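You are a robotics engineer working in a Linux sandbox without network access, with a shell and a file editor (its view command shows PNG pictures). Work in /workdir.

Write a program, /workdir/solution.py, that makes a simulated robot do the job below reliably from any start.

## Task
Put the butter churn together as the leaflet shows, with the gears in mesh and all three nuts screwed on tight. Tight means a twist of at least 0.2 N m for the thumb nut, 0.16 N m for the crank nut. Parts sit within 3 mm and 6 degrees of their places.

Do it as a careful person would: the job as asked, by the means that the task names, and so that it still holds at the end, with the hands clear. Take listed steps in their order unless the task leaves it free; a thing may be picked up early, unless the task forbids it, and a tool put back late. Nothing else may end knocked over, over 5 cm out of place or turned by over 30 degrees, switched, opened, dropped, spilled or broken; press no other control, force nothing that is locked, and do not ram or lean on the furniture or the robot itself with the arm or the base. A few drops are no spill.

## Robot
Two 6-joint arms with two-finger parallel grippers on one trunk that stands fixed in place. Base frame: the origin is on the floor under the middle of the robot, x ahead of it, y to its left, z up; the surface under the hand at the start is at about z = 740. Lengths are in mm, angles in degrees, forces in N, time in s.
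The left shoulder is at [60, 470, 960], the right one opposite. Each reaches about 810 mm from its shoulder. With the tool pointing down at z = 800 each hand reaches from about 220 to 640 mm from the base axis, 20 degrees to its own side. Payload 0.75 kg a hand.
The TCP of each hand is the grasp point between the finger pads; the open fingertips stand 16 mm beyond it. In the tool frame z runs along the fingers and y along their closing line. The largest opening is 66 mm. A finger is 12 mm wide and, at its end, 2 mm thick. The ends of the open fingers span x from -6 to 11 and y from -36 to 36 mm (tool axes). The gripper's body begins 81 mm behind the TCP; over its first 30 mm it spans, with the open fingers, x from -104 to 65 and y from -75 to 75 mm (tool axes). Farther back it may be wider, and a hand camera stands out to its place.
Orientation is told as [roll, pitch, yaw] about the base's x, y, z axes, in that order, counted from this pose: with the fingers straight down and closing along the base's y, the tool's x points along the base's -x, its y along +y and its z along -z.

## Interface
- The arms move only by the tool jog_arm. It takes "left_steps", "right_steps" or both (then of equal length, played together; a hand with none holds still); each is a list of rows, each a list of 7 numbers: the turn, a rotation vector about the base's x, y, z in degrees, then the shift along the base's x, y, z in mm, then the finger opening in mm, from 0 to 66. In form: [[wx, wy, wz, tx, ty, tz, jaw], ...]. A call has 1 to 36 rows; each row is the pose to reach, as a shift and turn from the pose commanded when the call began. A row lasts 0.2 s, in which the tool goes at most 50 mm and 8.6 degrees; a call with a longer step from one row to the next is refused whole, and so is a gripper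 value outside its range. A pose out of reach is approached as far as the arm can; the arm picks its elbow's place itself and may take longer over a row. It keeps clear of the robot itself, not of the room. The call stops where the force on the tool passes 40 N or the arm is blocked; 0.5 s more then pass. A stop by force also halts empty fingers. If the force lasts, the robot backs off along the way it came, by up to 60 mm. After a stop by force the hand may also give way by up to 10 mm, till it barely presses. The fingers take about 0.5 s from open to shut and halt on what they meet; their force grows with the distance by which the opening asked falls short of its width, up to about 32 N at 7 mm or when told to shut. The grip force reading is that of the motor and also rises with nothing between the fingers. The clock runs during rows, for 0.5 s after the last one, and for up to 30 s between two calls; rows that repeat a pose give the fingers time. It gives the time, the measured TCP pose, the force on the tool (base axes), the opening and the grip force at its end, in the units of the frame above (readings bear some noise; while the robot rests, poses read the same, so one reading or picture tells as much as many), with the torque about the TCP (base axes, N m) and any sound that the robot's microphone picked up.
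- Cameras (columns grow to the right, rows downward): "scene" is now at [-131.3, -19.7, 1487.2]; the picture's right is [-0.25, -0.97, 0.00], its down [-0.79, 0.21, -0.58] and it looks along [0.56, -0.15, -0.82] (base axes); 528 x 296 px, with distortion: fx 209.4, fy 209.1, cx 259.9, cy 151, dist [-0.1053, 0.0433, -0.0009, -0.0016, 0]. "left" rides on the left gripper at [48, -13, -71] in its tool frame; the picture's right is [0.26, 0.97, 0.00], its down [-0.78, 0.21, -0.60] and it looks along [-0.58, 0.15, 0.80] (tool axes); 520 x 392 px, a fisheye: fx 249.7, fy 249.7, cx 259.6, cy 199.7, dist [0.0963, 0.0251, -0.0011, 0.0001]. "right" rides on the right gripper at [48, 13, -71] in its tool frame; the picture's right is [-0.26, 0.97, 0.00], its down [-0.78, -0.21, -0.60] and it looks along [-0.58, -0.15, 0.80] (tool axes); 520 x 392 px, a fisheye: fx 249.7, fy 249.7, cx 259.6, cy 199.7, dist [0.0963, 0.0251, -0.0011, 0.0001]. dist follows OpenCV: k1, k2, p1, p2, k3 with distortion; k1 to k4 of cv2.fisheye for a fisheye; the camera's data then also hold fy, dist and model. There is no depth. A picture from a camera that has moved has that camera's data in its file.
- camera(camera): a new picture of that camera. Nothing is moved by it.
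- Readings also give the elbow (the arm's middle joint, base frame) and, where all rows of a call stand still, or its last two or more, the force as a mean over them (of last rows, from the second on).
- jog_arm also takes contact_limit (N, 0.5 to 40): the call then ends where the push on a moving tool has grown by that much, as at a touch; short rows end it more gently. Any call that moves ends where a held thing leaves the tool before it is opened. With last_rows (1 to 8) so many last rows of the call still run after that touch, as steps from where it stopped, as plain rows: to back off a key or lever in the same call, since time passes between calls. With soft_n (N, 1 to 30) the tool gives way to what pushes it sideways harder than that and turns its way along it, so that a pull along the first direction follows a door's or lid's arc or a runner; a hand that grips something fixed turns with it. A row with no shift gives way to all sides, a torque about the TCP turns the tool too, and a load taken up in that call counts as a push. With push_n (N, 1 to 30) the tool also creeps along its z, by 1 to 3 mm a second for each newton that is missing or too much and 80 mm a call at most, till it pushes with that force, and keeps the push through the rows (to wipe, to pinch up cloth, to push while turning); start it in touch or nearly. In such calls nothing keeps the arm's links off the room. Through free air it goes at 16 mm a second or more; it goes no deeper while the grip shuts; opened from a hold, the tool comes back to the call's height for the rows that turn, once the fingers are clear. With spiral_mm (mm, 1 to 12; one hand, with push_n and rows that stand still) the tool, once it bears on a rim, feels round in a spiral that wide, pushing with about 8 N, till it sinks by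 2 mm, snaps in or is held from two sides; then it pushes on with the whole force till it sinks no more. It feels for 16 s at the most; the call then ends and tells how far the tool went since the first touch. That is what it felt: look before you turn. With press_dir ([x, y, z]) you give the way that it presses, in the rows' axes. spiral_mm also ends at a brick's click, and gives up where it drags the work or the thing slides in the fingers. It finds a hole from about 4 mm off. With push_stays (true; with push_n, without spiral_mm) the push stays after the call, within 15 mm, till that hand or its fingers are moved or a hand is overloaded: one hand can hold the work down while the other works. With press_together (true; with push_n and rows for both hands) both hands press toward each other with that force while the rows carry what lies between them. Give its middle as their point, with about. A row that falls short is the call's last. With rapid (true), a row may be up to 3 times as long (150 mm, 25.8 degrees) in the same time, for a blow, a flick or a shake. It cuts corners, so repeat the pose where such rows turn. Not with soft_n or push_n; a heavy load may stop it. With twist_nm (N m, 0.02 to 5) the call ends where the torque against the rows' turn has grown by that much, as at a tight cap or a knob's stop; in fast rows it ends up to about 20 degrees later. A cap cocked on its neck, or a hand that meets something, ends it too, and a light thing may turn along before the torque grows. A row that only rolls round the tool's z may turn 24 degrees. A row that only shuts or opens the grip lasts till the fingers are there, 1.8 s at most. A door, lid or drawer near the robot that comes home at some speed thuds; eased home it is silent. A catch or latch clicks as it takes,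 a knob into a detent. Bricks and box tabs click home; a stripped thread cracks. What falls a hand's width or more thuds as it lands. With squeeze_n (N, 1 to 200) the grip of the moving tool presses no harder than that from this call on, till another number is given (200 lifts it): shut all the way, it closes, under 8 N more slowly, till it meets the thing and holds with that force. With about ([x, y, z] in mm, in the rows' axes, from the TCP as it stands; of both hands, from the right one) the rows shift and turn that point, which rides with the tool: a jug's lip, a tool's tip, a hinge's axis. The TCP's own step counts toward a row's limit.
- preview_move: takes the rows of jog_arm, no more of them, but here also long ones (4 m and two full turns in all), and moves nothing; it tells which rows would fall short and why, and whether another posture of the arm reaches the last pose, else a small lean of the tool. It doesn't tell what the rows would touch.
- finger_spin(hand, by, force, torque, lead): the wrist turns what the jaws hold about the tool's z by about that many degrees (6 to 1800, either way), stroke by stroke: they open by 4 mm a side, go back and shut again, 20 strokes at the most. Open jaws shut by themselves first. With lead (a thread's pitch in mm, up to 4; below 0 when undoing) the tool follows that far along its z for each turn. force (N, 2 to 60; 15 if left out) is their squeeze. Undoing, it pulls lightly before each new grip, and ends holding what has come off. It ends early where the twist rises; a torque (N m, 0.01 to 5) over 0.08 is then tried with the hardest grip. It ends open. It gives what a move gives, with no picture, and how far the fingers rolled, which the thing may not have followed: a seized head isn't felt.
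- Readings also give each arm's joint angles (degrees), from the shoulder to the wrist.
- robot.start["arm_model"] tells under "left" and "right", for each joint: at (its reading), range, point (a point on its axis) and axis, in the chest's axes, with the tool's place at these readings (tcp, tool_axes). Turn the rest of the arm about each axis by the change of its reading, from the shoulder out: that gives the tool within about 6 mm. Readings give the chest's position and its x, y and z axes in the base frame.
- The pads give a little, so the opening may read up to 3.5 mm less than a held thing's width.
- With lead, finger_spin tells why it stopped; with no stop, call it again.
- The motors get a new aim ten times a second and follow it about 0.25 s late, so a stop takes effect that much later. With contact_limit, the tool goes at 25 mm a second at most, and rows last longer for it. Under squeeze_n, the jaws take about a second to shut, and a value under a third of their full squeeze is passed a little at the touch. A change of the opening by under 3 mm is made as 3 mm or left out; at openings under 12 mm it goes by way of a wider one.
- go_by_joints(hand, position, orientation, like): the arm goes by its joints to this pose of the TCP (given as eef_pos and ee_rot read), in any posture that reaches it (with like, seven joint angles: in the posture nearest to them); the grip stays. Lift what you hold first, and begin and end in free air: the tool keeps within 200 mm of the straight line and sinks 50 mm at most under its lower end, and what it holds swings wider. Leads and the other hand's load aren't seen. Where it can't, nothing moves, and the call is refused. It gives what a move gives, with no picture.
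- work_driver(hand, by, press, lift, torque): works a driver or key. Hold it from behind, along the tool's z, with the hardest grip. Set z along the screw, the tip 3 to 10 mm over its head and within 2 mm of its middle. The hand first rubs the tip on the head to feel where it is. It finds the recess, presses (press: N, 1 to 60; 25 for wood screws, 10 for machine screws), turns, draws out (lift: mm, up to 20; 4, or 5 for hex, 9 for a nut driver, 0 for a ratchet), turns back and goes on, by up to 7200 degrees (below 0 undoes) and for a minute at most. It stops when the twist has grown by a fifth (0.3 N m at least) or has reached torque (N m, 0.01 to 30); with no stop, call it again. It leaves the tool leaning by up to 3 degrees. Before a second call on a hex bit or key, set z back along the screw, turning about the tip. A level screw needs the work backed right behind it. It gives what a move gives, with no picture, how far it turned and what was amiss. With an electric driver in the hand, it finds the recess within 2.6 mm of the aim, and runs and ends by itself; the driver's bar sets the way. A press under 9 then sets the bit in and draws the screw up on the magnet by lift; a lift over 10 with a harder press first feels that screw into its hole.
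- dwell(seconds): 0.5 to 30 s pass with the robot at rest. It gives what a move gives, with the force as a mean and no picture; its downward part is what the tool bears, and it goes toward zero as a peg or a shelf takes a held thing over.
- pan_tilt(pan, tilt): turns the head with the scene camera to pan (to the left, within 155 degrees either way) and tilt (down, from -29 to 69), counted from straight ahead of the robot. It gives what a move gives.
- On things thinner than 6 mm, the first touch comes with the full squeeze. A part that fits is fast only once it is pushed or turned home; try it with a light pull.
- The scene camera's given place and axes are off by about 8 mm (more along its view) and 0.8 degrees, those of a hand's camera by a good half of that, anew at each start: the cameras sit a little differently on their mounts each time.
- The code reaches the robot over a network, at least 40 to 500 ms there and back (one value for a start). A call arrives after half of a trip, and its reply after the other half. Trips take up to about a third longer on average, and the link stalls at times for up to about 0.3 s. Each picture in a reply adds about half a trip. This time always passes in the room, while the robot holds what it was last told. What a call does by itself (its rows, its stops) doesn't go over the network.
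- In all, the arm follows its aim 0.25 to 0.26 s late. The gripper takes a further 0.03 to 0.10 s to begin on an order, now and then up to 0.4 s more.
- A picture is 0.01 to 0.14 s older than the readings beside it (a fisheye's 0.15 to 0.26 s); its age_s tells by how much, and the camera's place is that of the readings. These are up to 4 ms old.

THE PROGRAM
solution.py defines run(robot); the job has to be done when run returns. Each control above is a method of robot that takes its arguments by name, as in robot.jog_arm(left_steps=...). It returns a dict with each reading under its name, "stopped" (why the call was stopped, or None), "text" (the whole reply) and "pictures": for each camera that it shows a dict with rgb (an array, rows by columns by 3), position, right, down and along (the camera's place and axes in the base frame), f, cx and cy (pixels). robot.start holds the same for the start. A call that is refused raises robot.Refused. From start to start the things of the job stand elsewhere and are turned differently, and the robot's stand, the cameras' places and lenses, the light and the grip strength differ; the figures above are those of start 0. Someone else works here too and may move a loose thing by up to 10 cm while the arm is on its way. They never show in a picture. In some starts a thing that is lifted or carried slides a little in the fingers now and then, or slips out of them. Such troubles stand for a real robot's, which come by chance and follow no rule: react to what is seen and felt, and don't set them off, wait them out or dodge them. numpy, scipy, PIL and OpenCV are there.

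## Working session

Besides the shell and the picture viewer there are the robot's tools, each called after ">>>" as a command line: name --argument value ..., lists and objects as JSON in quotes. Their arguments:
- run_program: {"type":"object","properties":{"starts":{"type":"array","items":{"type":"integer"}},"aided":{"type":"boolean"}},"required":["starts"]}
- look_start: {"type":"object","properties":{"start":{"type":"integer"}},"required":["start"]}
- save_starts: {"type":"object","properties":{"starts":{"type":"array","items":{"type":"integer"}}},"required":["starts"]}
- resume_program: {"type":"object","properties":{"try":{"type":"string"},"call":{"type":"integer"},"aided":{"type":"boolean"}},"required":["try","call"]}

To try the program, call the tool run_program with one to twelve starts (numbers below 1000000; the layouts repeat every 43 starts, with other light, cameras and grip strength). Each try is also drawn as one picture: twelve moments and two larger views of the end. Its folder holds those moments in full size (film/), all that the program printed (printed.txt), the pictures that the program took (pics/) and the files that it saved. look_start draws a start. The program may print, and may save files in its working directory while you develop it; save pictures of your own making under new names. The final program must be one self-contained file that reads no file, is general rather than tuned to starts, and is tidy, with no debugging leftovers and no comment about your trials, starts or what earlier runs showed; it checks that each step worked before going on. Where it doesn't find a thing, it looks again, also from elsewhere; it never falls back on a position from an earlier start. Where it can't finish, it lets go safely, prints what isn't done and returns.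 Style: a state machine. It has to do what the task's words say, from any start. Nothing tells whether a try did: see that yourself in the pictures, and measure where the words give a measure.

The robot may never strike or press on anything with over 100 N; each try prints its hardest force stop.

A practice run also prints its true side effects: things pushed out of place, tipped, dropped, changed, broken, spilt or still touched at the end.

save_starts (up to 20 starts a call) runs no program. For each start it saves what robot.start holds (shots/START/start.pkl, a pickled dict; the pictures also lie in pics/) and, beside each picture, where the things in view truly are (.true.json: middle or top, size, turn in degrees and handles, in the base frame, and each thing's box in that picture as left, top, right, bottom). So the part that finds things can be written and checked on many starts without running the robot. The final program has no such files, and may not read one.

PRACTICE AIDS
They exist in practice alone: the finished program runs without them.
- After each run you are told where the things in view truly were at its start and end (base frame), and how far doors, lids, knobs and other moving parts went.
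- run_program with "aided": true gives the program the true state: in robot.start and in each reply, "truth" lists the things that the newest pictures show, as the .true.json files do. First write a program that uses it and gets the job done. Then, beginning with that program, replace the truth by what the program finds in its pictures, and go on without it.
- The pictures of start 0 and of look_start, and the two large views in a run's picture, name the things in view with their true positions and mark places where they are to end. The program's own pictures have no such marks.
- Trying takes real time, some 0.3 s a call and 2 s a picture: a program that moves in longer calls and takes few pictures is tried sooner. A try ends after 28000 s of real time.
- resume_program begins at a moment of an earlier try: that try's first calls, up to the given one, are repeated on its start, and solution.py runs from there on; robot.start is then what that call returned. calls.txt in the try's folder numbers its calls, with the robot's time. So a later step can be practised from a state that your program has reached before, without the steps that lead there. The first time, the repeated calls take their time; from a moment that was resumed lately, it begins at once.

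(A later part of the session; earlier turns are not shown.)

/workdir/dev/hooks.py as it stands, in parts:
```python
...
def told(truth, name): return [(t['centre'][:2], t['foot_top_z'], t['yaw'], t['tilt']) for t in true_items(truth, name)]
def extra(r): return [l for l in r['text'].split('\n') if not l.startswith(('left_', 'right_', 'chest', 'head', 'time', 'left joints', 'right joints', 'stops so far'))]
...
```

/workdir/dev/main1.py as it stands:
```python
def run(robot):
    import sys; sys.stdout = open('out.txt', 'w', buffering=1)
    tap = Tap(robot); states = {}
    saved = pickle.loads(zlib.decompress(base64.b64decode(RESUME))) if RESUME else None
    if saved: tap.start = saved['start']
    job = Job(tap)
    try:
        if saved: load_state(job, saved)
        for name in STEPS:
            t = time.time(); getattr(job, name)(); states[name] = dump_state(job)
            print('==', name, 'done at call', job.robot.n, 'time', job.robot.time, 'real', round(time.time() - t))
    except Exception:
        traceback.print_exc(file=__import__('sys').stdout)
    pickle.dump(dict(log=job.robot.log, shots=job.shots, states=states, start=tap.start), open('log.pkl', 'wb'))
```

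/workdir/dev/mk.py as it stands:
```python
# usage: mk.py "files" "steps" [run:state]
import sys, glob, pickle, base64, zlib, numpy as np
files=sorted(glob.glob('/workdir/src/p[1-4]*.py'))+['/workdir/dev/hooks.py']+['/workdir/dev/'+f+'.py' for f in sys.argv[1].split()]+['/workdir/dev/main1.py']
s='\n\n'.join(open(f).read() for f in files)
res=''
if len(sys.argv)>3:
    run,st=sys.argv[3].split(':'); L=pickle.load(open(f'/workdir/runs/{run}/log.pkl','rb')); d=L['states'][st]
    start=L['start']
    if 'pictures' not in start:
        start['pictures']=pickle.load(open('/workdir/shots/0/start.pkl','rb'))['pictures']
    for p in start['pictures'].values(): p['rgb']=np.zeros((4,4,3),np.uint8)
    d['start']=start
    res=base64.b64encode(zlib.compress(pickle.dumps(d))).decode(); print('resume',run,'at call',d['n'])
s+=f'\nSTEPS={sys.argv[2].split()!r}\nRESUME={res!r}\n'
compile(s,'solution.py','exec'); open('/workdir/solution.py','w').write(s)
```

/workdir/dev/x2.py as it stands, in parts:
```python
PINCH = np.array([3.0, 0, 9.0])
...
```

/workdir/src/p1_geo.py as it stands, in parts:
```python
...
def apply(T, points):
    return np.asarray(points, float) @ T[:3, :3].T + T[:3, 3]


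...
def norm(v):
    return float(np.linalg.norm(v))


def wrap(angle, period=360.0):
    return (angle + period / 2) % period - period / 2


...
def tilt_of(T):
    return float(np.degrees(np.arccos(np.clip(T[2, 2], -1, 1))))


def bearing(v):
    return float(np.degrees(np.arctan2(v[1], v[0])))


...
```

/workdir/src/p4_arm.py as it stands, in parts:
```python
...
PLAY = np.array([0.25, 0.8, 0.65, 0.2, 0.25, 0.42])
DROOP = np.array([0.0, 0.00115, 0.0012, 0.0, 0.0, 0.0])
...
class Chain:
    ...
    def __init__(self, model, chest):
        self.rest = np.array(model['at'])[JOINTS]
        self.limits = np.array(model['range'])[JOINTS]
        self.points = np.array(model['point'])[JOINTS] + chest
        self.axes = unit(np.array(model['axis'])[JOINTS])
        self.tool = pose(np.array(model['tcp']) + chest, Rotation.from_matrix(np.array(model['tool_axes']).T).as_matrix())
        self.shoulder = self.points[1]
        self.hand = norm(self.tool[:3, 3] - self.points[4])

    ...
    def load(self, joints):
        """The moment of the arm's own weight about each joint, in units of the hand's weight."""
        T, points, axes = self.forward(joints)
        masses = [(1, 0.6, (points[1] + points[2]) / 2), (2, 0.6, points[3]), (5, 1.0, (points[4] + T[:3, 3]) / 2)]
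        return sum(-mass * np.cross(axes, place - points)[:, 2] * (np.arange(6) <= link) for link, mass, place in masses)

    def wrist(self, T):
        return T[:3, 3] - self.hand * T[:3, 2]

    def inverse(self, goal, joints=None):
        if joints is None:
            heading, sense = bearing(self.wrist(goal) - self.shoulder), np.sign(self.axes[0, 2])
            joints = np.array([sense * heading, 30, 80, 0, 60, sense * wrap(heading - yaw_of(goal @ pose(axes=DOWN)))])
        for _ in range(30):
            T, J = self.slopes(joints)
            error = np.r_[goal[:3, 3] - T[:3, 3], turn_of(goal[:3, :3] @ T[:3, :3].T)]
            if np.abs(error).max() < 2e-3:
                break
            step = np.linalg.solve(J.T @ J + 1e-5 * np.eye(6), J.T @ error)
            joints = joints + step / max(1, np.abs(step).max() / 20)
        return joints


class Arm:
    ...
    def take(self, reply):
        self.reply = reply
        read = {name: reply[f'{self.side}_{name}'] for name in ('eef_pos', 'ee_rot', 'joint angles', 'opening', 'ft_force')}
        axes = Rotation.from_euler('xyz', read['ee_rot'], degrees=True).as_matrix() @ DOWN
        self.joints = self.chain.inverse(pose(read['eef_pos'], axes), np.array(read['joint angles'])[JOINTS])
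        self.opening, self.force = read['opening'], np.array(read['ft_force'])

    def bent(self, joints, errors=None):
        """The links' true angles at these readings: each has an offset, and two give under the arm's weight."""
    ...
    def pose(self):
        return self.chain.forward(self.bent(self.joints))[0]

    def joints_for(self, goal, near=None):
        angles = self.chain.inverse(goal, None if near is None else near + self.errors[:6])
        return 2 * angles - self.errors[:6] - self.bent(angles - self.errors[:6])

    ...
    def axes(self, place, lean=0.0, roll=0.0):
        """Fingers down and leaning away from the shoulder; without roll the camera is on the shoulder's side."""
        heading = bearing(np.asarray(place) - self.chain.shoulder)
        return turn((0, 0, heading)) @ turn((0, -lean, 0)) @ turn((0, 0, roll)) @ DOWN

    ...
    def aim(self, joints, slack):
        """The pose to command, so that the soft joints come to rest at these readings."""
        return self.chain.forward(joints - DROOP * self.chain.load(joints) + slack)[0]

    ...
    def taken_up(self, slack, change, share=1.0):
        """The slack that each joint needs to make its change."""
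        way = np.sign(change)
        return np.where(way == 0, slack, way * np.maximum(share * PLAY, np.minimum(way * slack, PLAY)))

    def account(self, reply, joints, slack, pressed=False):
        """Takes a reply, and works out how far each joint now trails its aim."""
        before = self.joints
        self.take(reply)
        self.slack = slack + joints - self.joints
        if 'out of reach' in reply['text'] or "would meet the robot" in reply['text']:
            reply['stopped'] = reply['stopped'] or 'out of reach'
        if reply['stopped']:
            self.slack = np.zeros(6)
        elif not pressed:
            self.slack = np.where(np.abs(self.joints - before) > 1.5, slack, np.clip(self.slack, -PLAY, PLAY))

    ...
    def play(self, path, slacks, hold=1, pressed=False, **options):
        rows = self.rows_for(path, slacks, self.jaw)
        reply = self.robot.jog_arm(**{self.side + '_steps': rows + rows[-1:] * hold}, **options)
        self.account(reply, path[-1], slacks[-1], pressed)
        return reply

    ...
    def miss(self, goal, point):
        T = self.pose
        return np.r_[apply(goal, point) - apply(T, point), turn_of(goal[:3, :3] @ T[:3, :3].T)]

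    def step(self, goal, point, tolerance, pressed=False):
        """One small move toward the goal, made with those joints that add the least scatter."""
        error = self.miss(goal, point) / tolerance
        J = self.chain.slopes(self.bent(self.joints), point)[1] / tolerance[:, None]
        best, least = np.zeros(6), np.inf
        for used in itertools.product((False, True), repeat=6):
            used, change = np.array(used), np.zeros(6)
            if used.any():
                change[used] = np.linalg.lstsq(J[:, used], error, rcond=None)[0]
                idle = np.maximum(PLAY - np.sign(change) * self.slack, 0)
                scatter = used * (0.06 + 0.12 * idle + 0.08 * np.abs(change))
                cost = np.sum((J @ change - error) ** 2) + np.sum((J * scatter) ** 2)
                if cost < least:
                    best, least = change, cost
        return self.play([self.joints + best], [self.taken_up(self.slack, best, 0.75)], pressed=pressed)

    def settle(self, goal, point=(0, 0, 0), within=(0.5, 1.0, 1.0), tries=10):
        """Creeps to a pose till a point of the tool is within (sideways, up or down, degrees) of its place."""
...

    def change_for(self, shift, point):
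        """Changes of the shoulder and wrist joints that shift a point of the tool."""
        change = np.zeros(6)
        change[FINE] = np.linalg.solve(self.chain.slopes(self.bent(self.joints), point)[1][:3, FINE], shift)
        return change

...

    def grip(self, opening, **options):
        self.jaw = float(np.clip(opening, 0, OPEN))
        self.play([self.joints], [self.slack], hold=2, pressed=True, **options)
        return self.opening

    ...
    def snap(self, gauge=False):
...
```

```bash
cd /workdir; cat runs/017_start0/out.txt
```

```text
197 look bridge 0.87 437 (589.9,-274.9,745.3 yaw 0.8 tilt 0.2) moved [ 1.92  5.09 -0.7  -0.15  0.02  0.76] [([578.0, -280.0], [746.0, 790.0], -90.0, 0)]
199 look bridge 0.82 333 (589.4,-274.2,744.9 yaw 0.7 tilt 0.1) moved [-0.46  0.71 -0.36  0.16 -0.14 -0.02] [([578.0, -280.0], [746.0, 790.0], -90.0, 0)]
[-0.07 -0.68 -4.78  0.13  0.13 -0.18]
settled 1 [ 0.27 -0.29  0.73  0.28 -0.1  -0.17]
grip 17.5 31.5 [-0.34 -0.46  0.41  0.2   0.11 -0.1 ] []
204 held bridge 0.83 194 change [ 0.3   0.44  0.07  0.14 -0.36 -0.19] (589.5,-274.6,783.0 yaw 0.5 tilt 0.2) open 17.5 [([578.0, -280.0], [783.0, 828.0], -90.0, 0)]
207 held bridge 0.77 193 change [ 0.03 -0.06 -0.08 -0.07  0.04  0.02] (295.0,-51.7,920.5 yaw 3.9 tilt 0.5) open 17.5 [([287.0, -56.0], [919.0, 963.0], -87.0, 0)]
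207 look frame 0.8 316 (295.0,-48.9,740.8 yaw 3.9 tilt 0.3) moved [ 0.01 -0.93 -1.17  0.08  0.14 -0.29] [([297.0, -53.0], [740.0, 888.0], -87.0, 0)]
207 look paddle 0.0 0 (296.0,-49.1,758.8 yaw -142.6 tilt 0.4) moved [ 0. -0.  0. -0.  0. -0.] [([297.0, -55.0], [758.0, 899.0], -144.0, 0)]
hover 3 [-0.1   0.51  1.9   0.59  0.16  0.25]
212 held bridge 0.8 193 change [ 0.01 -0.01 -0.02  0.01  0.06 -0.05] (295.0,-50.0,903.9 yaw 3.6 tilt 0.3) open 17.5 [([287.0, -54.0], [901.0, 947.0], -87.0, 1)]
212 look frame 0.82 275 (294.9,-48.8,740.6 yaw 3.7 tilt 0.1) moved [-0.05  0.09 -0.16 -0.2  -0.06 -0.13] [([297.0, -53.0], [740.0, 888.0], -87.0, 0)]
212 look paddle 0.0 0 (296.0,-49.1,758.8 yaw -142.6 tilt 0.4) moved [ 0. -0.  0. -0.  0. -0.] [([297.0, -55.0], [758.0, 899.0], -144.0, 0)]
214 held bridge 0.78 194 change [-0.02 -0.03  0.08  0.05 -0.01 -0.08] (294.2,-49.0,895.7 yaw 3.6 tilt 0.2) open 17.5 [([286.0, -54.0], [894.0, 939.0], -87.0, 0)]
214 look frame 0.83 255 (294.7,-48.4,740.2 yaw 4.0 tilt 0.2) moved [-0.16  0.35 -0.4   0.14  0.    0.23] [([297.0, -53.0], [740.0, 888.0], -87.0, 0)]
214 look paddle 0.48 27 (295.9,-49.6,758.0 yaw -142.7 tilt 0.6) moved [ 0.42  0.39 -0.85 -0.2  -0.32 -0.11] [([297.0, -55.0], [758.0, 900.0], -144.0, 0)]
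215 held bridge 0.76 193 change [-0.01  0.    0.   -0.   -0.02  0.01] (294.1,-49.0,895.7 yaw 3.7 tilt 0.2) open 17.5 [([286.0, -54.0], [894.0, 939.0], -87.0, 0)]
215 look frame 0.82 256 (294.7,-48.3,740.3 yaw 4.0 tilt 0.2) moved [ 0.    0.15  0.09 -0.    0.06  0.  ] [([297.0, -53.0], [740.0, 888.0], -87.0, 0)]
215 look paddle 0.56 25 (296.0,-49.9,757.6 yaw -142.9 tilt 0.9) moved [ 0.14  0.23 -0.36 -0.1  -0.27 -0.19] [([297.0, -55.0], [758.0, 900.0], -144.0, 0)]
  hover 215 [  0.5    0.35 -22.32   0.06  -0.11   0.31]
  peck 0 216 [ 0.21  0.27 -9.19  1.13 -0.19  0.18] depth 6.3 [-0.8 -2.7  0.1] [] [([287.0, -53.0], [879.0, 927.0], -87.0, 1)]
  home 218 [ 0.48  0.02 -0.32  1.41 -0.43  0.15] [-3.3 -4.   2. ] [] [([286.0, -53.0], [872.0, 917.0], -87.0, 1)]
  home 219 [ 0.07 -0.49 -0.32  1.42 -0.33  0.05] [-1.2 -0.5  3.4] [] [([287.0, -53.0], [872.0, 917.0], -87.0, 1)]
220 held bridge 0.67 194 change [-0.03 -0.01  0.75  1.42 -1.45 -0.38] (294.6,-48.3,874.6 yaw 3.5 tilt 1.1) open 17.5 [([287.0, -53.0], [872.0, 917.0], -87.0, 1)]
released [ 0.53  0.76 -0.91  0.29 -0.01  0.06] [([286.0, -54.0], [872.0, 917.0], -87.0, 1)]
224 look bridge 0.81 425 (294.7,-50.0,874.5 yaw 3.6 tilt 1.0) moved [ 0.06 -1.71 -0.09 -0.17  0.07  0.06] [([286.0, -54.0], [872.0, 917.0], -87.0, 1)]
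224 look frame 0.77 286 (294.9,-49.1,740.8 yaw 3.8 tilt 0.2) moved [ 0.09 -0.86  0.42 -0.07 -0.07 -0.21] [([297.0, -53.0], [740.0, 888.0], -87.0, 0)]
[  0.06  -0.5  133.72  -0.07  -0.89  -0.15]
== bridge done at call 224 time 391.5 real 37
228 look second thumb nut 0.83 184 (550.6,-390.6,743.7 yaw 8.8 tilt 0.3) moved [ 4.06  2.78 -2.27  0.22  0.13 -0.04] [([593.0, -408.0], [746.0, 761.0], -90.0, 0), ([547.0, -394.0], [746.0, 761.0], 178.0, 0)]
230 look second thumb nut 0.79 181 (550.7,-390.2,742.8 yaw 8.8 tilt 0.2) moved [ 0.17  0.41 -0.92 -0.2   0.07  0.01] [([593.0, -408.0], [746.0, 761.0], -90.0, 0), ([547.0, -394.0], [746.0, 761.0], 178.0, 0)]
[ 1.88  0.13 -4.47  0.14  0.02  0.11]
settled 4 [-0.21 -0.27 -0.79  0.13  0.11 -0.21]
grip 26.8 32.1 [-0.61 -0.28 -1.    0.14  0.11 -0.2 ] []
238 held second thumb nut 0.66 118 change [-0.12 -0.18  0.28 -1.51  1.12 -0.01] (551.6,-391.0,775.0 yaw 8.8 tilt 2.3) open 26.8 [([593.0, -408.0], [746.0, 761.0], -90.0, 0), ([548.0, -395.0], [778.0, 793.0], 178.0, 0)]
241 held second thumb nut 0.81 117 change [-0.09  0.01  0.35  0.25 -0.42  0.  ] (320.7,-110.6,929.1 yaw 53.9 tilt 0.7) open 26.8 [([593.0, -408.0], [746.0, 761.0], -90.0, 0), ([321.0, -114.0], [928.0, 944.0], -137.0, 2)]
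241 look frame 0.7 285 (295.5,-49.8,740.6 yaw 3.7 tilt 0.4) moved [ 0.6  -0.69 -0.2   0.12 -0.24 -0.01] [([297.0, -53.0], [740.0, 888.0], -87.0, 0)]
241 look bridge 0.77 385 (295.4,-50.8,873.3 yaw 3.8 tilt 1.0) moved [ 0.62 -0.85 -1.18 -0.1   0.04  0.17] [([286.0, -54.0], [872.0, 917.0], -87.0, 1)]
stud [ 320.89 -113.23  888.9 ] [ 321.43 -113.49  889.2 ]
243 held second thumb nut 0.77 117 change [-0.04 -0.03  0.01 -0.5   0.17 -0.  ] (320.5,-113.7,897.4 yaw 54.0 tilt 0.8) open 26.8 [([593.0, -408.0], [746.0, 761.0], -90.0, 0), ([321.0, -117.0], [897.0, 912.0], -137.0, 1)]
243 look frame 0.82 262 (295.2,-49.3,740.2 yaw 3.9 tilt 0.8) moved [-0.33  0.51 -0.34 -0.46 -0.38  0.13] [([297.0, -53.0], [740.0, 888.0], -87.0, 0)]
243 look bridge 0.72 240 (294.9,-49.8,872.5 yaw 3.9 tilt 1.0) moved [-0.43  1.04 -0.75  0.13 -0.02  0.16] [([286.0, -54.0], [872.0, 917.0], -87.0, 1)]
stud [ 319.6  -111.54  889.22] [ 321.12 -112.45  888.31]
245 held second thumb nut 0.72 117 change [ 0.08 -0.03 -0.07  0.13 -0.18  0.  ] (320.9,-113.3,894.1 yaw 54.0 tilt 0.6) open 26.8 [([593.0, -408.0], [746.0, 761.0], -90.0, 0), ([321.0, -117.0], [894.0, 909.0], -137.0, 1)]
245 look frame 0.8 259 (295.4,-49.3,740.3 yaw 3.7 tilt 0.8) moved [ 0.26  0.01  0.06 -0.02 -0.05 -0.19] [([297.0, -53.0], [740.0, 888.0], -87.0, 0)]
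245 look bridge 0.68 237 (295.1,-49.8,872.7 yaw 3.8 tilt 1.0) moved [ 0.17 -0.06  0.11  0.06  0.04 -0.1 ] [([286.0, -54.0], [872.0, 917.0], -87.0, 1)]
stud [ 319.51 -111.56  889.32] [ 321.2  -112.56  888.33]
  hover 245 [  0.44   0.78 -13.56   0.58   0.27  -0.04]
  peck 0 246 [-0.07 -0.95 -7.43  0.57  0.11 -0.09] depth 0.4 [0.9 0.4 7.9] [] [([593.0, -408.0], [746.0, 761.0], -90.0, 0), ([322.0, -115.0], [888.0, 903.0], -135.0, 0)]
247 held second thumb nut 0.63 118 change [-0.47 -0.01 -0.02 -0.19  0.57 -0.01] (321.1,-112.0,887.9 yaw 54.0 tilt 1.1) open 26.8 [([593.0, -408.0], [746.0, 761.0], -90.0, 0), ([322.0, -115.0], [888.0, 903.0], -135.0, 0)]
247 look frame 0.79 254 (294.8,-49.3,740.1 yaw 4.1 tilt 0.9) moved [-0.57  0.03 -0.16 -0.16  0.02  0.43] [([297.0, -53.0], [740.0, 888.0], -87.0, 0)]
247 look bridge 0.75 230 (295.1,-49.9,872.6 yaw 4.0 tilt 0.8) moved [-0.03 -0.04 -0.1  -0.01  0.12  0.2 ] [([287.0, -54.0], [872.0, 917.0], -87.0, 1)]
stud [ 319.43 -110.95  889.32] [ 321.43 -112.51  888.21]
  peck 1 248 [ 0.56 -0.34 -7.56  1.14  0.07 -0.19] depth 0.2 [-3.3 -5.7  7. ] [] [([593.0, -408.0], [746.0, 761.0], -90.0, 0), ([322.0, -115.0], [888.0, 903.0], -135.0, 0)]
  peck 2 249 [ 0.34 -0.4  -7.58  1.28  0.08 -0.18] depth 0.2 [-4.7 -5.7  7.5] [] [([593.0, -408.0], [746.0, 761.0], -90.0, 0), ([322.0, -116.0], [888.0, 903.0], -134.0, 0)]
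  peck 3 250 [ 0.52 -0.13 -7.58  1.2   0.15 -0.19] depth 0.2 [-5.  -5.4  9.4] [] [([593.0, -408.0], [746.0, 761.0], -90.0, 0), ([322.0, -116.0], [888.0, 903.0], -133.0, 0)]
251 held second thumb nut 0.68 116 change [ 0.12  0.08 -0.02  0.11  0.3  -0.  ] (321.0,-112.2,888.0 yaw 54.1 tilt 1.4) open 26.4 [([593.0, -408.0], [746.0, 761.0], -90.0, 0), ([322.0, -116.0], [888.0, 903.0], -133.0, 0)]
251 look frame 0.82 257 (295.2,-49.6,740.0 yaw 3.5 tilt 0.9) moved [ 0.34 -0.32 -0.09  0.02 -0.06 -0.57] [([297.0, -53.0], [740.0, 888.0], -87.0, 0)]
251 look bridge 0.74 230 (295.1,-50.0,872.4 yaw 3.9 tilt 0.9) moved [ 0.01 -0.13 -0.11 -0.08 -0.03 -0.09] [([287.0, -54.0], [872.0, 917.0], -87.0, 1)]
stud [ 319.01 -111.57  889.23] [ 321.33 -112.66  888.19]
  peck 4 252 [ 0.35 -0.42 -7.62  1.51  0.03 -0.28] depth 0.2 [-4.2 -5.3 10.4] [] [([593.0, -408.0], [746.0, 761.0], -90.0, 0), ([322.0, -116.0], [888.0, 903.0], -132.0, 0)]
  peck 5 253 [ 0.31 -0.32 -7.64  1.58  0.11 -0.28] depth 0.2 [-3.3 -4.8  9.7] [] [([593.0, -408.0], [746.0, 761.0], -90.0, 0), ([322.0, -116.0], [888.0, 903.0], -132.0, 0)]
255 held second thumb nut 0.68 116 change [ 0.17 -0.01 -0.03  0.03 -0.47  0.  ] (321.1,-112.3,888.0 yaw 54.3 tilt 1.4) open 26.4 [([593.0, -408.0], [746.0, 761.0], -90.0, 0), ([322.0, -116.0], [888.0, 903.0], -131.0, 0)]
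255 look frame 0.8 258 (295.2,-49.5,740.0 yaw 3.7 tilt 1.0) moved [ 0.01  0.09 -0.07  0.01 -0.11  0.15] [([297.0, -53.0], [740.0, 888.0], -87.0, 0)]
255 look bridge 0.73 229 (295.1,-50.0,872.4 yaw 4.0 tilt 0.8) moved [-0.05 -0.03 -0.09  0.04  0.06  0.05] [([287.0, -54.0], [872.0, 917.0], -87.0, 1)]
stud [ 318.89 -111.46  889.19] [ 321.35 -112.68  888.02]
== nut1 done at call 255 time 449.7 real 35
256 ['fingers rolled: 152.0', 'strokes: 4'] (318.8,-111.4,886.3 yaw 147.0 tilt 178.0) 65.7 [([593.0, -408.0], [746.0, 761.0], -90.0, 0), ([322.0, -116.0], [887.0, 902.0], 83.0, 0)]
[([593.0, -408.0], [746.0, 761.0], -90.0, 0), ([322.0, -116.0], [887.0, 902.0], 83.0, 0)]
258 ['fingers rolled: 3.0', 'strokes: 3'] (315.5,-111.3,871.4 yaw 133.8 tilt 176.5) 65.7 [([593.0, -408.0], [746.0, 761.0], -90.0, 0), ([322.0, -116.0], [887.0, 902.0], 83.0, 0)]
[([593.0, -408.0], [746.0, 761.0], -90.0, 0), ([322.0, -116.0], [887.0, 902.0], 83.0, 0)]
260 ['fingers rolled: 2.0', 'strokes: 3'] (314.4,-108.0,870.2 yaw 113.3 tilt 175.6) 65.5 [([593.0, -408.0], [746.0, 761.0], -90.0, 0), ([322.0, -116.0], [887.0, 902.0], 83.0, 0)]
[([593.0, -408.0], [746.0, 761.0], -90.0, 0), ([322.0, -116.0], [887.0, 902.0], 83.0, 0)]
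262 ['stopped: the force on the tool changed by as much as was asked; the commanded pose is now the measured one', 'fingers rolled: 0.0', 'strokes: 0'] (315.7,-102.3,897.0 yaw -7.5 tilt 176.0) 65.9 [([593.0, -408.0], [746.0, 761.0], -90.0, 0), ([322.0, -116.0], [887.0, 902.0], 83.0, 0)]
[([593.0, -408.0], [746.0, 761.0], -90.0, 0), ([322.0, -116.0], [887.0, 902.0], 83.0, 0)]
== spin done at call 263 time 690.3 real 106
```

```bash
cd /workdir/dev; rm -f ../pics/m.png; python3 show.py 017_start0 3 520 224r 245r 255r 257r 259r 263r; python3 - <<'E'
import pickle
L=pickle.load(open('/workdir/runs/017_start0/log.pkl','rb'))['log']
for e in L:
    if e['name']=='finger_spin' or e['n']==254: print(e['n'], [l for l in e['rep']['text'].split('\n') if not l.startswith(('left','chest','head'))])
E
```

```text
254 ['time_s: 449.7', 'right_eef_pos: [320.6, -116.4, 909.8]', 'right_ee_rot: [4.3, 1.0, 45.4]', 'right_ft_force: [-6.9, -6.0, 9.5]', 'right_ft_torque: [-0.02, -0.23, -0.12]', 'right_opening: 26.4', 'right_grasp_force: 32.4', 'right_joint angles: [51.6, 20.8, 0.0, 90.8, 4.7, 69.1, 4.6]', 'right_elbow: [161.0, -343.1, 1219.0]', "right joints allow a turn about the tool's z of: [170.0, -180.0]"]
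256 ['time_s: 511.0', 'right_eef_pos: [318.0, -116.1, 888.9]', 'right_ee_rot: [-5.3, -1.8, -120.9]', 'right_ft_force: [2.6, 2.4, 1.6]', 'right_mean force: [1.62, 1.43, 1.6]', 'right_ft_torque: [-0.08, 0.04, 0.12]', 'right_opening: 65.7', 'right_grasp_force: 0.1', 'right_joint angles: [51.6, 23.2, 0.0, 91.2, 5.4, 68.1, 170.5]', 'right_elbow: [167.0, -334.1, 1212.0]', 'fingers rolled: 152.0', 'strokes: 4']
258 ['time_s: 579.0', 'right_eef_pos: [315.0, -115.7, 874.4]', 'right_ee_rot: [-6.4, -3.0, -126.2]', 'right_ft_force: [0.3, -0.6, 1.4]', 'right_mean force: [0.3, 0.79, 1.95]', 'right_ft_torque: [0.04, -0.12, 0.09]', 'right_opening: 65.7', 'right_grasp_force: 0.0', 'right_joint angles: [51.4, 24.7, 0.0, 92.1, 6.9, 66.6, 174.8]', 'right_elbow: [172.0, -330.1, 1207.9]', 'fingers rolled: 3.0', 'strokes: 3']
260 ['time_s: 654.5', 'right_eef_pos: [314.1, -112.3, 873.4]', 'right_ee_rot: [-7.5, -3.0, -126.9]', 'right_ft_force: [3.8, 3.3, 3.4]', 'right_mean force: [4.11, 3.42, 4.13]', 'right_ft_torque: [-0.02, 0.09, 0.14]', 'right_opening: 65.5', 'right_grasp_force: 0.0', 'right_joint angles: [51.2, 25.1, 0.0, 91.7, 8.1, 66.6, 174.8]', 'right_elbow: [173.0, -329.0, 1206.1]', 'fingers rolled: 2.0', 'strokes: 3']
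262 ['time_s: 690.3', 'right_eef_pos: [315.0, -106.7, 900.0]', 'right_ee_rot: [3.2, 7.0, 14.3]', 'right_ft_force: [0.7, -0.2, 1.3]', 'right_ft_torque: [0.2, -0.07, -0.01]', 'right_opening: 65.9', 'right_grasp_force: 0.1', 'right_joint angles: [51.9, 24.2, 0.0, 87.6, 7.2, 71.9, 35.3]', 'right_elbow: [168.8, -331.0, 1208.9]', 'stopped: the force on the tool changed by as much as was asked; the commanded pose is now the measured one', 'fingers rolled: 0.0', 'strokes: 0']
```

View /workdir/pics/m.png

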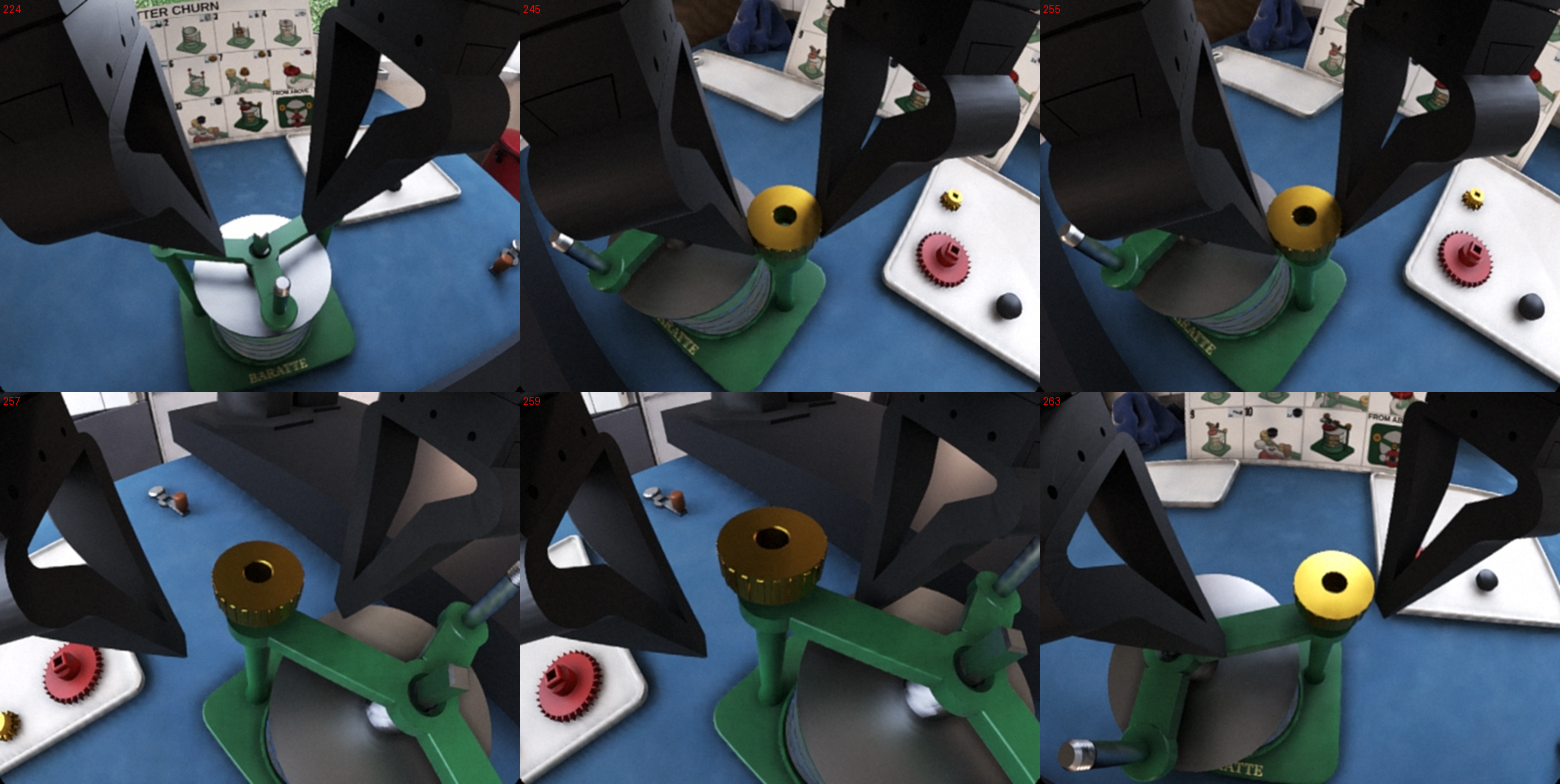

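```bash
cd /workdir; python3 - <<'E'
s=open('src/p4_arm.py').read()
s=s.replace("""        if reply['stopped']:
            self.slack = np.zeros(6)
""","""        if reply['stopped']:
            self.slack = DROOP * self.chain.load(self.joints)
""")
s=s.replace('''    def grip(self, opening''','''    def roll(self, angle, pace=20.0, **options):
        """Turns the tool about its own axis, clockwise as seen from behind."""
        axis, count = self.aim(self.joints, self.slack)[:3, 2], int(np.ceil(abs(angle) / pace))
        rows = [[*map(float, axis * angle * (k + 1) / count), 0.0, 0.0, 0.0, self.jaw] for k in range(count)]
        reply = self.robot.jog_arm(**{self.side + '_steps': rows + rows[-1:]}, **options)
        self.account(reply, self.joints + np.r_[np.zeros(5), angle * self.chain.sense], self.slack, pressed=True)
        return reply

    def grip(self, opening''')
s=s.replace("""        self.shoulder = self.points[1]
""","""        self.shoulder, self.sense = self.points[1], np.sign(self.axes[0, 2])
""")
s=s.replace("""            heading, sense = bearing(self.wrist(goal) - self.shoulder), np.sign(self.axes[0, 2])
            joints = np.array([sense * heading, 30, 80, 0, 60, sense * wrap(""","""            heading = bearing(self.wrist(goal) - self.shoulder)
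            joints = np.array([self.sense * heading, 30, 80, 0, 60, self.sense * wrap(""")
s=s.replace("""        self.opening, self.force = read['opening'], np.array(read['ft_force'])
""","""        self.opening, self.force = read['opening'], np.array(read['ft_force'])
        self.twist = float(axes[:, 2] @ reply[self.side + '_ft_torque'])
""")
open('src/p4_arm.py','w').write(s)
E
cat > dev/x7.py <<'E'
class Job(Job):
    def spin(self):
        arm = self.right; nut = self.parts['second thumb nut']; PINCH[0] = 0
        def say(t): print(self.robot.n, t, 'j5', round(arm.joints[5], 1), 'slack', arm.slack, 'twist', round(arm.twist, 3), 'F', arm.force, 'tip', apply(arm.pose, (0, 0, 16.2)), 'tilt', round(180 - tilt_of(arm.pose), 1), 'open', arm.opening, arm.reply['right_grasp_force'], extra(arm.reply), told(self.robot.truth, 'first thumb nut')[-1:])
        centre = (arm.pose @ nut.held)[:3, 3]
        for k in range(8):
            r = arm.roll(150 - arm.joints[5], 12, twist_nm=0.15); say('fwd')
            if r['stopped']: break
            T = arm.pose
            arm.play([arm.joints], [np.clip(arm.slack, -PLAY, PLAY) * 0.3], pressed=True)
            arm.grip(37); say('open')
            arm.roll(-150 - arm.joints[5]); say('back')
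            goal = pose(np.r_[centre[:2], T[2, 3]], arm.axes(centre, 0, 150))
            arm.settle(goal, PINCH, (1.0, 1.2, 1.5), 4); say('settled')
            arm.grip(0, squeeze_n=15); say('shut')
            arm.play([arm.joints], [arm.slack * np.r_[1, 0, 1, 1, 1, 1] + np.r_[0, PLAY[1], 0, 0, 0, 0]], pressed=True)
        for k in range(10):
            arm.roll(1.5); say('tight')
        arm.grip(0, squeeze_n=200)
        for k in range(8):
            arm.roll(1.5); say('tight2')
            if abs(arm.twist) > 0.6: break
        self.snap(arm)
E
python3 dev/mk.py "x1 x2 x2b x5 x6 x7" "spin" 017_start0:nut1
```

```text
resume 017_start0 at call 255
```

>>> resume_program --try "017_start0" --call 255 --aided true

```text
start 0: the program ran to its end; ended at 573 s after 61 calls; force stops 0; side effects: churn nut1 is still touched; picture: runs/018_start0/film.png
truly, at the start (base frame, mm): churn frame middle [523.0, -60.0, 814.0], turned -90.0 degrees; churn jar middle [591.0, 101.0, 796.0], turned -90.0 degrees; churn paddle middle [589.0, 348.0, 817.0], turned -90.0 degrees; churn lid middle [589.0, 234.0, 759.0], turned -90.0 degrees; churn bridge middle [578.0, -280.0, 768.0], turned -90.0 degrees; small gear middle [538.0, -212.0, 754.0], turned -90.0 degrees; large gear middle [456.0, -228.0, 760.0], turned -90.0 degrees; crank middle [263.0, -429.0, 757.0], turned 99.0 degrees; thumb nut middle [593.0, -408.0, 753.0], turned -90.0 degrees; thumb nut middle [547.0, -394.0, 753.0], turned 178.0 degrees; crank nut middle [445.0, -313.0, 755.0], turned 26.0 degrees; enamel tray middle [518.0, -310.0, 747.0], turned -90.0 degrees; enamel tray middle [589.0, 220.0, 750.0], turned -90.0 degrees; butter churn leaflet middle [748.0, -60.0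, 873.0], turned -90.0 degrees
truly, at the end (base frame, mm): churn frame middle [298.0, -53.0, 814.0], turned -86.0 degrees; churn jar middle [298.0, -55.0, 802.0], turned -130.0 degrees; churn paddle middle [299.0, -54.0, 829.0], turned -143.0 degrees; churn lid middle [299.0, -55.0, 859.0], turned -134.0 degrees; churn bridge middle [288.0, -54.0, 895.0], turned -86.0 degrees; large gear middle [456.0, -228.0, 760.0], turned -90.0 degrees; crank middle [263.0, -429.0, 757.0], turned 99.0 degrees; thumb nut middle [593.0, -408.0, 753.0], turned -90.0 degrees; thumb nut middle [324.0, -116.0, 891.0], turned 40.0 degrees; crank nut middle [445.0, -313.0, 755.0], turned 26.0 degrees; enamel tray middle [518.0, -310.0, 747.0], turned -90.0 degrees; coffee jug middle [627.0, 600.0, 975.0], turned 0.0 degrees; enamel tray middle [590.0, 219.0, 750.0], turned -89.0 degrees; butter churn leaflet middle [748.0, -60.0, 873.0], turned -90.0 degrees
```

```bash
cd /workdir; cat runs/018_start0/out.txt
```

```text
256 fwd j5 149.7 slack [-0.29  0.99  1.86  0.51 -2.5   0.51] twist -0.193 F [-3.9 -4.7 10.8] tip [ 321.13 -113.35  890.3 ] tilt 1.4 open 26.2 32.1 [] [([322.0, -116.0], [887.0, 902.0], 87.0, 0)]
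258 open j5 149.8 slack [-0.21 -0.34  1.4   0.41 -2.03  0.03] twist 0.034 F [-3.8 -4.4 -1. ] tip [ 320.55 -114.47  891.81] tilt 2.7 open 37.2 0.0 [] [([322.0, -116.0], [887.0, 902.0], 87.0, 0)]
259 back j5 -149.9 slack [ 0.12 -0.32  1.39 -0.28 -2.03 -0.11] twist 0.118 F [-3.9 -4.6 -1. ] tip [ 320.53 -114.47  891.95] tilt 2.7 open 37.2 0.0 [] [([322.0, -116.0], [887.0, 902.0], 87.0, 0)]
263 settled j5 -144.9 slack [ 0.1  -0.25  0.48 -0.2   0.25 -0.29] twist 0.068 F [1.7 2.9 1.7] tip [ 320.66 -112.64  890.14] tilt 2.1 open 37.2 0.1 [] [([322.0, -116.0], [887.0, 902.0], 87.0, 0)]
264 shut j5 -144.9 slack [ 0.09 -0.3   0.38 -0.27  0.33 -0.26] twist -0.02 F [-2.2 -0.8 -0.6] tip [ 320.22 -112.77  889.22] tilt 2.2 open 26.8 15.7 [] [([322.0, -116.0], [887.0, 902.0], 87.0, 0)]
266 fwd j5 149.6 slack [ 0.15  0.06  0.98 -0.19 -0.3   0.17] twist -0.131 F [2.1 2.7 5.8] tip [ 320.97 -113.18  886.51] tilt 2.9 open 26.4 15.6 [] [([322.0, -116.0], [886.0, 901.0], 149.0, 0)]
268 open j5 149.6 slack [ 0.07 -0.06  0.32 -0.1  -0.25 -0.03] twist -0.091 F [-3.1 -2.9  0.8] tip [ 320.94 -113.22  886.49] tilt 3.0 open 37.4 0.0 [] [([322.0, -116.0], [886.0, 901.0], 149.0, 0)]
269 back j5 -149.4 slack [ 0.07 -0.23  0.32 -0.09  0.1  -0.58] twist 0.094 F [-2.2 -1.1  0.4] tip [ 321.6  -112.24  885.2 ] tilt 2.9 open 37.4 0.0 [] [([322.0, -116.0], [886.0, 901.0], 149.0, 0)]
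273 settled j5 -144.9 slack [ 0.03 -0.8   0.26  0.18  0.19 -0.42] twist 0.078 F [ 3.7  5.7 -2.4] tip [ 320.89 -112.36  885.78] tilt 2.9 open 37.4 0.1 [] [([322.0, -116.0], [886.0, 901.0], 149.0, 0)]
274 shut j5 -145.1 slack [ 0.11 -0.6   0.03 -0.07  0.39 -0.27] twist 0.121 F [6.  7.8 0.3] tip [ 320.44 -112.42  886.23] tilt 2.8 open 27.0 15.2 [] [([322.0, -116.0], [886.0, 901.0], 149.0, 0)]
276 fwd j5 149.1 slack [ 0.24 -0.31  1.36 -0.35 -1.13  0.68] twist -0.107 F [3.8 2.7 4.9] tip [ 320.71 -112.18  884.22] tilt 4.1 open 26.4 14.4 [] [([322.0, -116.0], [885.0, 900.0], -150.0, 0)]
278 open j5 148.8 slack [ 0.24 -0.07  0.57 -0.43 -0.82  0.35] twist 0.039 F [-5.  -5.3 -0.5] tip [ 320.29 -112.7   886.33] tilt 4.6 open 37.4 0.1 [] [([322.0, -116.0], [885.0, 900.0], -150.0, 0)]
279 back j5 -149.2 slack [ 0.17 -0.17  0.47 -0.    0.07 -0.44] twist 0.099 F [ 1.7  2.5 -0.9] tip [ 322.61 -111.05  884.85] tilt 3.8 open 37.4 0.1 [] [([322.0, -116.0], [885.0, 900.0], -150.0, 0)]
283 settled j5 -145.3 slack [ 0.25 -0.8   0.63  0.09 -0.14 -0.38] twist 0.116 F [ 3.6  4.4 -1.7] tip [ 321.31 -113.    883.03] tilt 4.1 open 37.4 0.0 [] [([322.0, -116.0], [885.0, 900.0], -150.0, 0)]
284 shut j5 -145.5 slack [ 0.2  -0.74  0.43 -0.    0.17 -0.09] twist -0.038 F [2.  2.2 0.7] tip [ 320.78 -112.44  882.52] tilt 4.0 open 27.0 12.5 [] [([322.0, -116.0], [885.0, 900.0], -150.0, 0)]
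286 fwd j5 149.4 slack [ 0.09  0.19  1.28 -0.4  -0.37  0.52] twist -0.192 F [4.  3.8 3.5] tip [ 320.18 -109.6   881.93] tilt 4.4 open 26.4 14.8 [] [([322.0, -116.0], [884.0, 899.0], -88.0, 0)]
288 open j5 149.4 slack [ 0.09 -0.08  0.41 -0.19 -0.34  0.1 ] twist 0.042 F [-0.1 -0.4  0.2] tip [ 320.22 -109.55  882.  ] tilt 4.6 open 37.4 0.0 [] [([322.0, -116.0], [884.0, 899.0], -88.0, 0)]
289 back j5 -148.9 slack [ 1.14 -0.33  0.47  0.33  1.28 -0.96] twist 0.3 F [ 8.3  4.  -2.8] tip [ 331.95 -110.62  879.89] tilt 3.1 open 37.6 0.9 [] [([322.0, -116.0], [884.0, 899.0], -87.0, 0)]
293 settled j5 -143.6 slack [-0.05 -0.54  0.54  0.2   0.03 -0.12] twist -0.067 F [ 2.9  2.6 -0.9] tip [ 323.04 -111.98  882.19] tilt 2.8 open 37.4 0.2 [] [([322.0, -116.0], [884.0, 899.0], -87.0, 0)]
294 shut j5 -143.6 slack [-0.08 -0.51  0.5   0.11  0.1  -0.13] twist -0.008 F [4.6 4.6 0.5] tip [ 322.61 -111.56  882.27] tilt 2.7 open 27.0 15.5 [] [([322.0, -116.0], [884.0, 899.0], -86.0, 0)]
296 fwd j5 46.2 slack [ 0.    0.82  0.45 -0.   -0.   -0.  ] twist 0.176 F [0.3 0.5 2.3] tip [ 310.74 -115.96  880.27] tilt 5.9 open 22.2 13.3 ['stopped in row 17 (right hand): the torque grew by the amount asked; the commanded pose is now the measured one'] [([324.0, -116.0], [884.0, 899.0], 93.0, 0)]
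297 tight j5 46.6 slack [ 0.02  0.85  0.4  -0.06  0.05  1.04] twist -0.121 F [1.6 4.1 2.5] tip [ 310.63 -115.96  880.25] tilt 5.9 open 22.0 13.2 [] [([324.0, -116.0], [884.0, 899.0], 92.0, 0)]
298 tight j5 47.9 slack [-0.05  0.82  0.45 -0.    0.04  1.27] twist -0.095 F [2.5 2.5 3.1] tip [ 310.54 -115.65  880.27] tilt 5.9 open 22.0 12.6 [] [([324.0, -116.0], [884.0, 899.0], 91.0, 0)]
299 tight j5 49.5 slack [-0.12  0.88  0.36  0.1   0.15  1.18] twist -0.206 F [-2.3 -3.2 -0.6] tip [ 310.38 -115.52  880.29] tilt 5.8 open 22.0 12.8 [] [([324.0, -116.0], [884.0, 899.0], 90.0, 0)]
300 tight j5 50.8 slack [-0.17  0.91  0.31  0.14  0.19  1.32] twist -0.231 F [2.1 2.6 2.4] tip [ 310.1  -115.52  880.2 ] tilt 5.8 open 21.9 16.0 [] [([324.0, -116.0], [884.0, 899.0], 89.0, 0)]
301 tight j5 52.9 slack [-0.31  0.87  0.32  0.16  0.17  0.79] twist -0.217 F [-1.2 -1.2 -0.6] tip [ 309.29 -115.04  880.  ] tilt 5.9 open 21.7 15.0 [] [([324.0, -116.0], [884.0, 899.0], 89.0, 0)]
302 tight j5 53.9 slack [-0.33  0.9   0.28  0.18  0.23  1.27] twist -0.353 F [-0.9 -1.7  1. ] tip [ 309.2  -114.92  880.01] tilt 5.8 open 21.7 15.0 [] [([324.0, -116.0], [884.0, 899.0], 88.0, 0)]
303 tight j5 55.4 slack [-0.39  0.9   0.28  0.2   0.22  1.22] twist -0.402 F [-0.4 -1.1 -0.6] tip [ 308.9  -114.72  880.01] tilt 5.8 open 21.5 14.6 [] [([324.0, -116.0], [884.0, 899.0], 88.0, 0)]
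304 tight j5 57.3 slack [-0.46  0.89  0.27  0.17  0.25  0.87] twist -0.194 F [3.3 6.3 3.8] tip [ 308.39 -114.32  879.91] tilt 5.8 open 20.5 15.4 [] [([324.0, -116.0], [884.0, 899.0], 89.0, 0)]
305 tight j5 58.6 slack [-0.51  0.94  0.2   0.14  0.34  1.03] twist -0.223 F [-0.4  1.7  0.2] tip [ 307.99 -114.1   879.9 ] tilt 5.7 open 20.1 14.0 [] [([324.0, -116.0], [884.0, 899.0], 89.0, 0)]
306 tight j5 60.0 slack [-0.59  0.95  0.27  0.17  0.23  1.14] twist -0.205 F [-1.7  0.5 -0.4] tip [ 307.59 -113.81  880.31] tilt 5.8 open 19.8 12.7 [] [([324.0, -116.0], [884.0, 899.0], 89.0, 0)]
308 tight2 j5 61.7 slack [-0.66  0.99  0.2   0.2   0.37  0.96] twist -0.33 F [-2.9 -0.8 -0.3] tip [ 307.31 -113.37  880.32] tilt 5.7 open 19.0 30.6 [] [([324.0, -116.0], [884.0, 899.0], 88.0, 0)]
309 tight2 j5 63.7 slack [ 0.    0.82  0.45 -0.   -0.   -0.  ] twist -0.013 F [-0.7 -1.7 -1.2] tip [ 299.59 -112.52  880.97] tilt 6.6 open 0.0 23.3 ['stopped in row 2 (right hand): the held thing left the tool; the commanded pose is now the measured one'] [([324.0, -116.0], [884.0, 899.0], 40.0, 0)]
310 tight2 j5 64.8 slack [ 0.01  0.79  0.49 -0.03 -0.2   0.33] twist -0.105 F [-1.6 -3.3 -1.1] tip [ 299.28 -112.98  881.06] tilt 6.8 open 0.0 23.1 [] [([324.0, -116.0], [884.0, 899.0], 40.0, 0)]
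311 tight2 j5 66.1 slack [ 0.    0.8   0.48 -0.02 -0.01  0.52] twist -0.11 F [-0.6 -2.  -0.8] tip [ 299.58 -112.42  880.97] tilt 6.6 open 0.0 23.1 [] [([324.0, -116.0], [884.0, 899.0], 40.0, 0)]
312 tight2 j5 68.1 slack [0.01 0.82 0.46 0.08 0.06 0.09] twist -0.097 F [-0.4 -1.   1.2] tip [ 300.02 -112.5   880.99] tilt 6.6 open 0.0 23.5 [] [([324.0, -116.0], [884.0, 899.0], 40.0, 0)]
313 tight2 j5 69.1 slack [ 0.01  0.81  0.49  0.06 -0.18  0.61] twist -0.104 F [-3.  -4.7 -1.5] tip [ 299.61 -113.07  881.18] tilt 6.8 open 0.0 23.5 [] [([324.0, -116.0], [884.0, 899.0], 40.0, 0)]
314 tight2 j5 71.0 slack [-0.01  0.79  0.53  0.08  0.05  0.17] twist -0.086 F [0.5 1.1 0.2] tip [ 300.12 -112.19  881.09] tilt 6.5 open 0.0 23.6 [] [([324.0, -116.0], [884.0, 899.0], 40.0, 0)]
315 tight2 j5 72.0 slack [-0.02  0.8   0.5   0.08  0.07  0.67] twist -0.1 F [-2.9 -4.1  0. ] tip [ 300.02 -112.18  881.09] tilt 6.5 open 0.0 23.5 [] [([324.0, -116.0], [884.0, 899.0], 40.0, 0)]
== spin done at call 316 time 572.5 real 81
```

```bash
cd /workdir; python3 - <<'E'
s=open('src/p4_arm.py').read()
a=s.index("    def step(self"); b=s.index("    def change_for")
s=s[:a]+'''    def settle(self, goal, point=(0, 0, 0), within=(0.8, 1.5, 1.2), tries=8):
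        """Creeps to a pose till a point of the tool is within (sideways, up or down, degrees) of its place."""
        rested = np.zeros(6, bool)
        for _ in range(tries):
            error = self.miss(goal, point)
            roll = error[3:] @ self.pose[:3, 2]
            if norm(error[3:] - roll * self.pose[:3, 2]) > within[2] or norm(error[:2]) > 3 + within[0]:
                change = self.joints_for(goal, self.joints) - self.joints
            elif abs(error[2]) > within[1] or norm(error[:2]) > within[0] or abs(roll) > within[2]:
                change = self.change_for(error[:3], point) + np.r_[np.zeros(5), roll * self.chain.sense]
                change *= (1, abs(error[2]) > within[1], 1, 1, 1, abs(roll) > within[2] / 2)
            else:
                return True
            moving = np.abs(change) > 0.1
            slack = np.where(moving, self.taken_up(self.slack, change, 0.75), self.slack * rested)
            self.play([self.joints + change * moving], [slack], pressed=True)
            rested = ~moving
        return False

'''+s[b:]
open('src/p4_arm.py','w').write(s)
E
cat > dev/x7.py <<'E'
class Job(Job):
    def screw(self, arm, nut, centre, bottom, floor, lift, opening):
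        def say(t): print(self.robot.n, t, 'j5', round(arm.joints[5], 1), 'slack', arm.slack, 'twist', round(arm.twist, 3), 'F', arm.force, 'tip', apply(arm.pose, (0, 0, 16.2)), 'tilt', round(180 - tilt_of(arm.pose), 1), 'open', arm.opening, arm.reply['right_grasp_force'], extra(arm.reply), [t for t in told(self.robot.truth, nut.name) if norm(t[0] - centre[:2]) < 20])
        def regrip(j5, **more):
            arm.grip(opening); say('open')
            arm.roll(j5 - arm.joints[5])
            goal = pose(np.r_[centre[:2], bottom + lift + 16.2], arm.axes(centre, 0, -j5 - 5))
            arm.settle(goal, PINCH, (1.0, 1.5, 1.5), 6); say('settled')
            arm.grip(0, **more); say('shut')
        for k in range(12):
            j = arm.joints[5]
            r = arm.roll(160 - arm.joints[5], 12, twist_nm=0.15); say('fwd')
            bottom = max(bottom - 1.25 * (arm.joints[5] - j) / 360, floor)
            if r['stopped']: break
            regrip(-160, squeeze_n=15)
        regrip(0, squeeze_n=200)
        for k in range(20):
            arm.roll(1.0); say('tight2')
            if abs(arm.twist) > 0.7: break
        arm.roll(-2); say('eased'); arm.grip(opening); say('open')
        self.snap(arm)

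    def spin(self):
        arm = self.right; nut = self.parts['second thumb nut']; PINCH[0] = 0
        centre = (arm.pose @ nut.held)[:3, 3]
        self.screw(arm, nut, centre, centre[2], centre[2] - 7.6, 5.5, 37)
E
python3 dev/mk.py "x1 x2 x2b x5 x6 x7" "spin" 017_start0:nut1
```

```text
resume 017_start0 at call 255
```

>>> resume_program --try "017_start0" --call 255 --aided true

```text
start 0: the program ran to its end; ended at 463 s after 4 calls; force stops 0; side effects: none; picture: runs/019_start0/film.png
truly, at the start (base frame, mm): churn frame middle [523.0, -60.0, 814.0], turned -90.0 degrees; churn jar middle [591.0, 101.0, 796.0], turned -90.0 degrees; churn paddle middle [589.0, 348.0, 817.0], turned -90.0 degrees; churn lid middle [589.0, 234.0, 759.0], turned -90.0 degrees; churn bridge middle [578.0, -280.0, 768.0], turned -90.0 degrees; small gear middle [538.0, -212.0, 754.0], turned -90.0 degrees; large gear middle [456.0, -228.0, 760.0], turned -90.0 degrees; crank middle [263.0, -429.0, 757.0], turned 99.0 degrees; thumb nut middle [593.0, -408.0, 753.0], turned -90.0 degrees; thumb nut middle [547.0, -394.0, 753.0], turned 178.0 degrees; crank nut middle [445.0, -313.0, 755.0], turned 26.0 degrees; enamel tray middle [518.0, -310.0, 747.0], turned -90.0 degrees; enamel tray middle [589.0, 220.0, 750.0], turned -90.0 degrees; butter churn leaflet middle [748.0, -60.0, 873.0], turned -90.0 degrees
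truly, at the end (base frame, mm): churn frame middle [297.0, -53.0, 814.0], turned -87.0 degrees; churn jar middle [297.0, -55.0, 802.0], turned -131.0 degrees; churn paddle middle [297.0, -54.0, 829.0], turned -144.0 degrees; churn lid middle [297.0, -55.0, 859.0], turned -135.0 degrees; churn bridge middle [286.0, -54.0, 895.0], turned -87.0 degrees; small gear middle [538.0, -212.0, 754.0], turned -90.0 degrees; large gear middle [456.0, -228.0, 760.0], turned -90.0 degrees; crank middle [263.0, -429.0, 757.0], turned 99.0 degrees; thumb nut middle [593.0, -408.0, 753.0], turned -90.0 degrees; thumb nut middle [322.0, -116.0, 895.0], turned 77.0 degrees; crank nut middle [445.0, -313.0, 755.0], turned 26.0 degrees; enamel tray middle [518.0, -310.0, 747.0], turned -90.0 degrees; coffee jug middle [627.0, 600.0, 975.0], turned 0.0 degrees; enamel tray middle [590.0, 219.0, 750.0], turned -89.0 degrees; butter churn leaflet middle [748.0, -60.0, 873.0], turned -90.0 degrees
```

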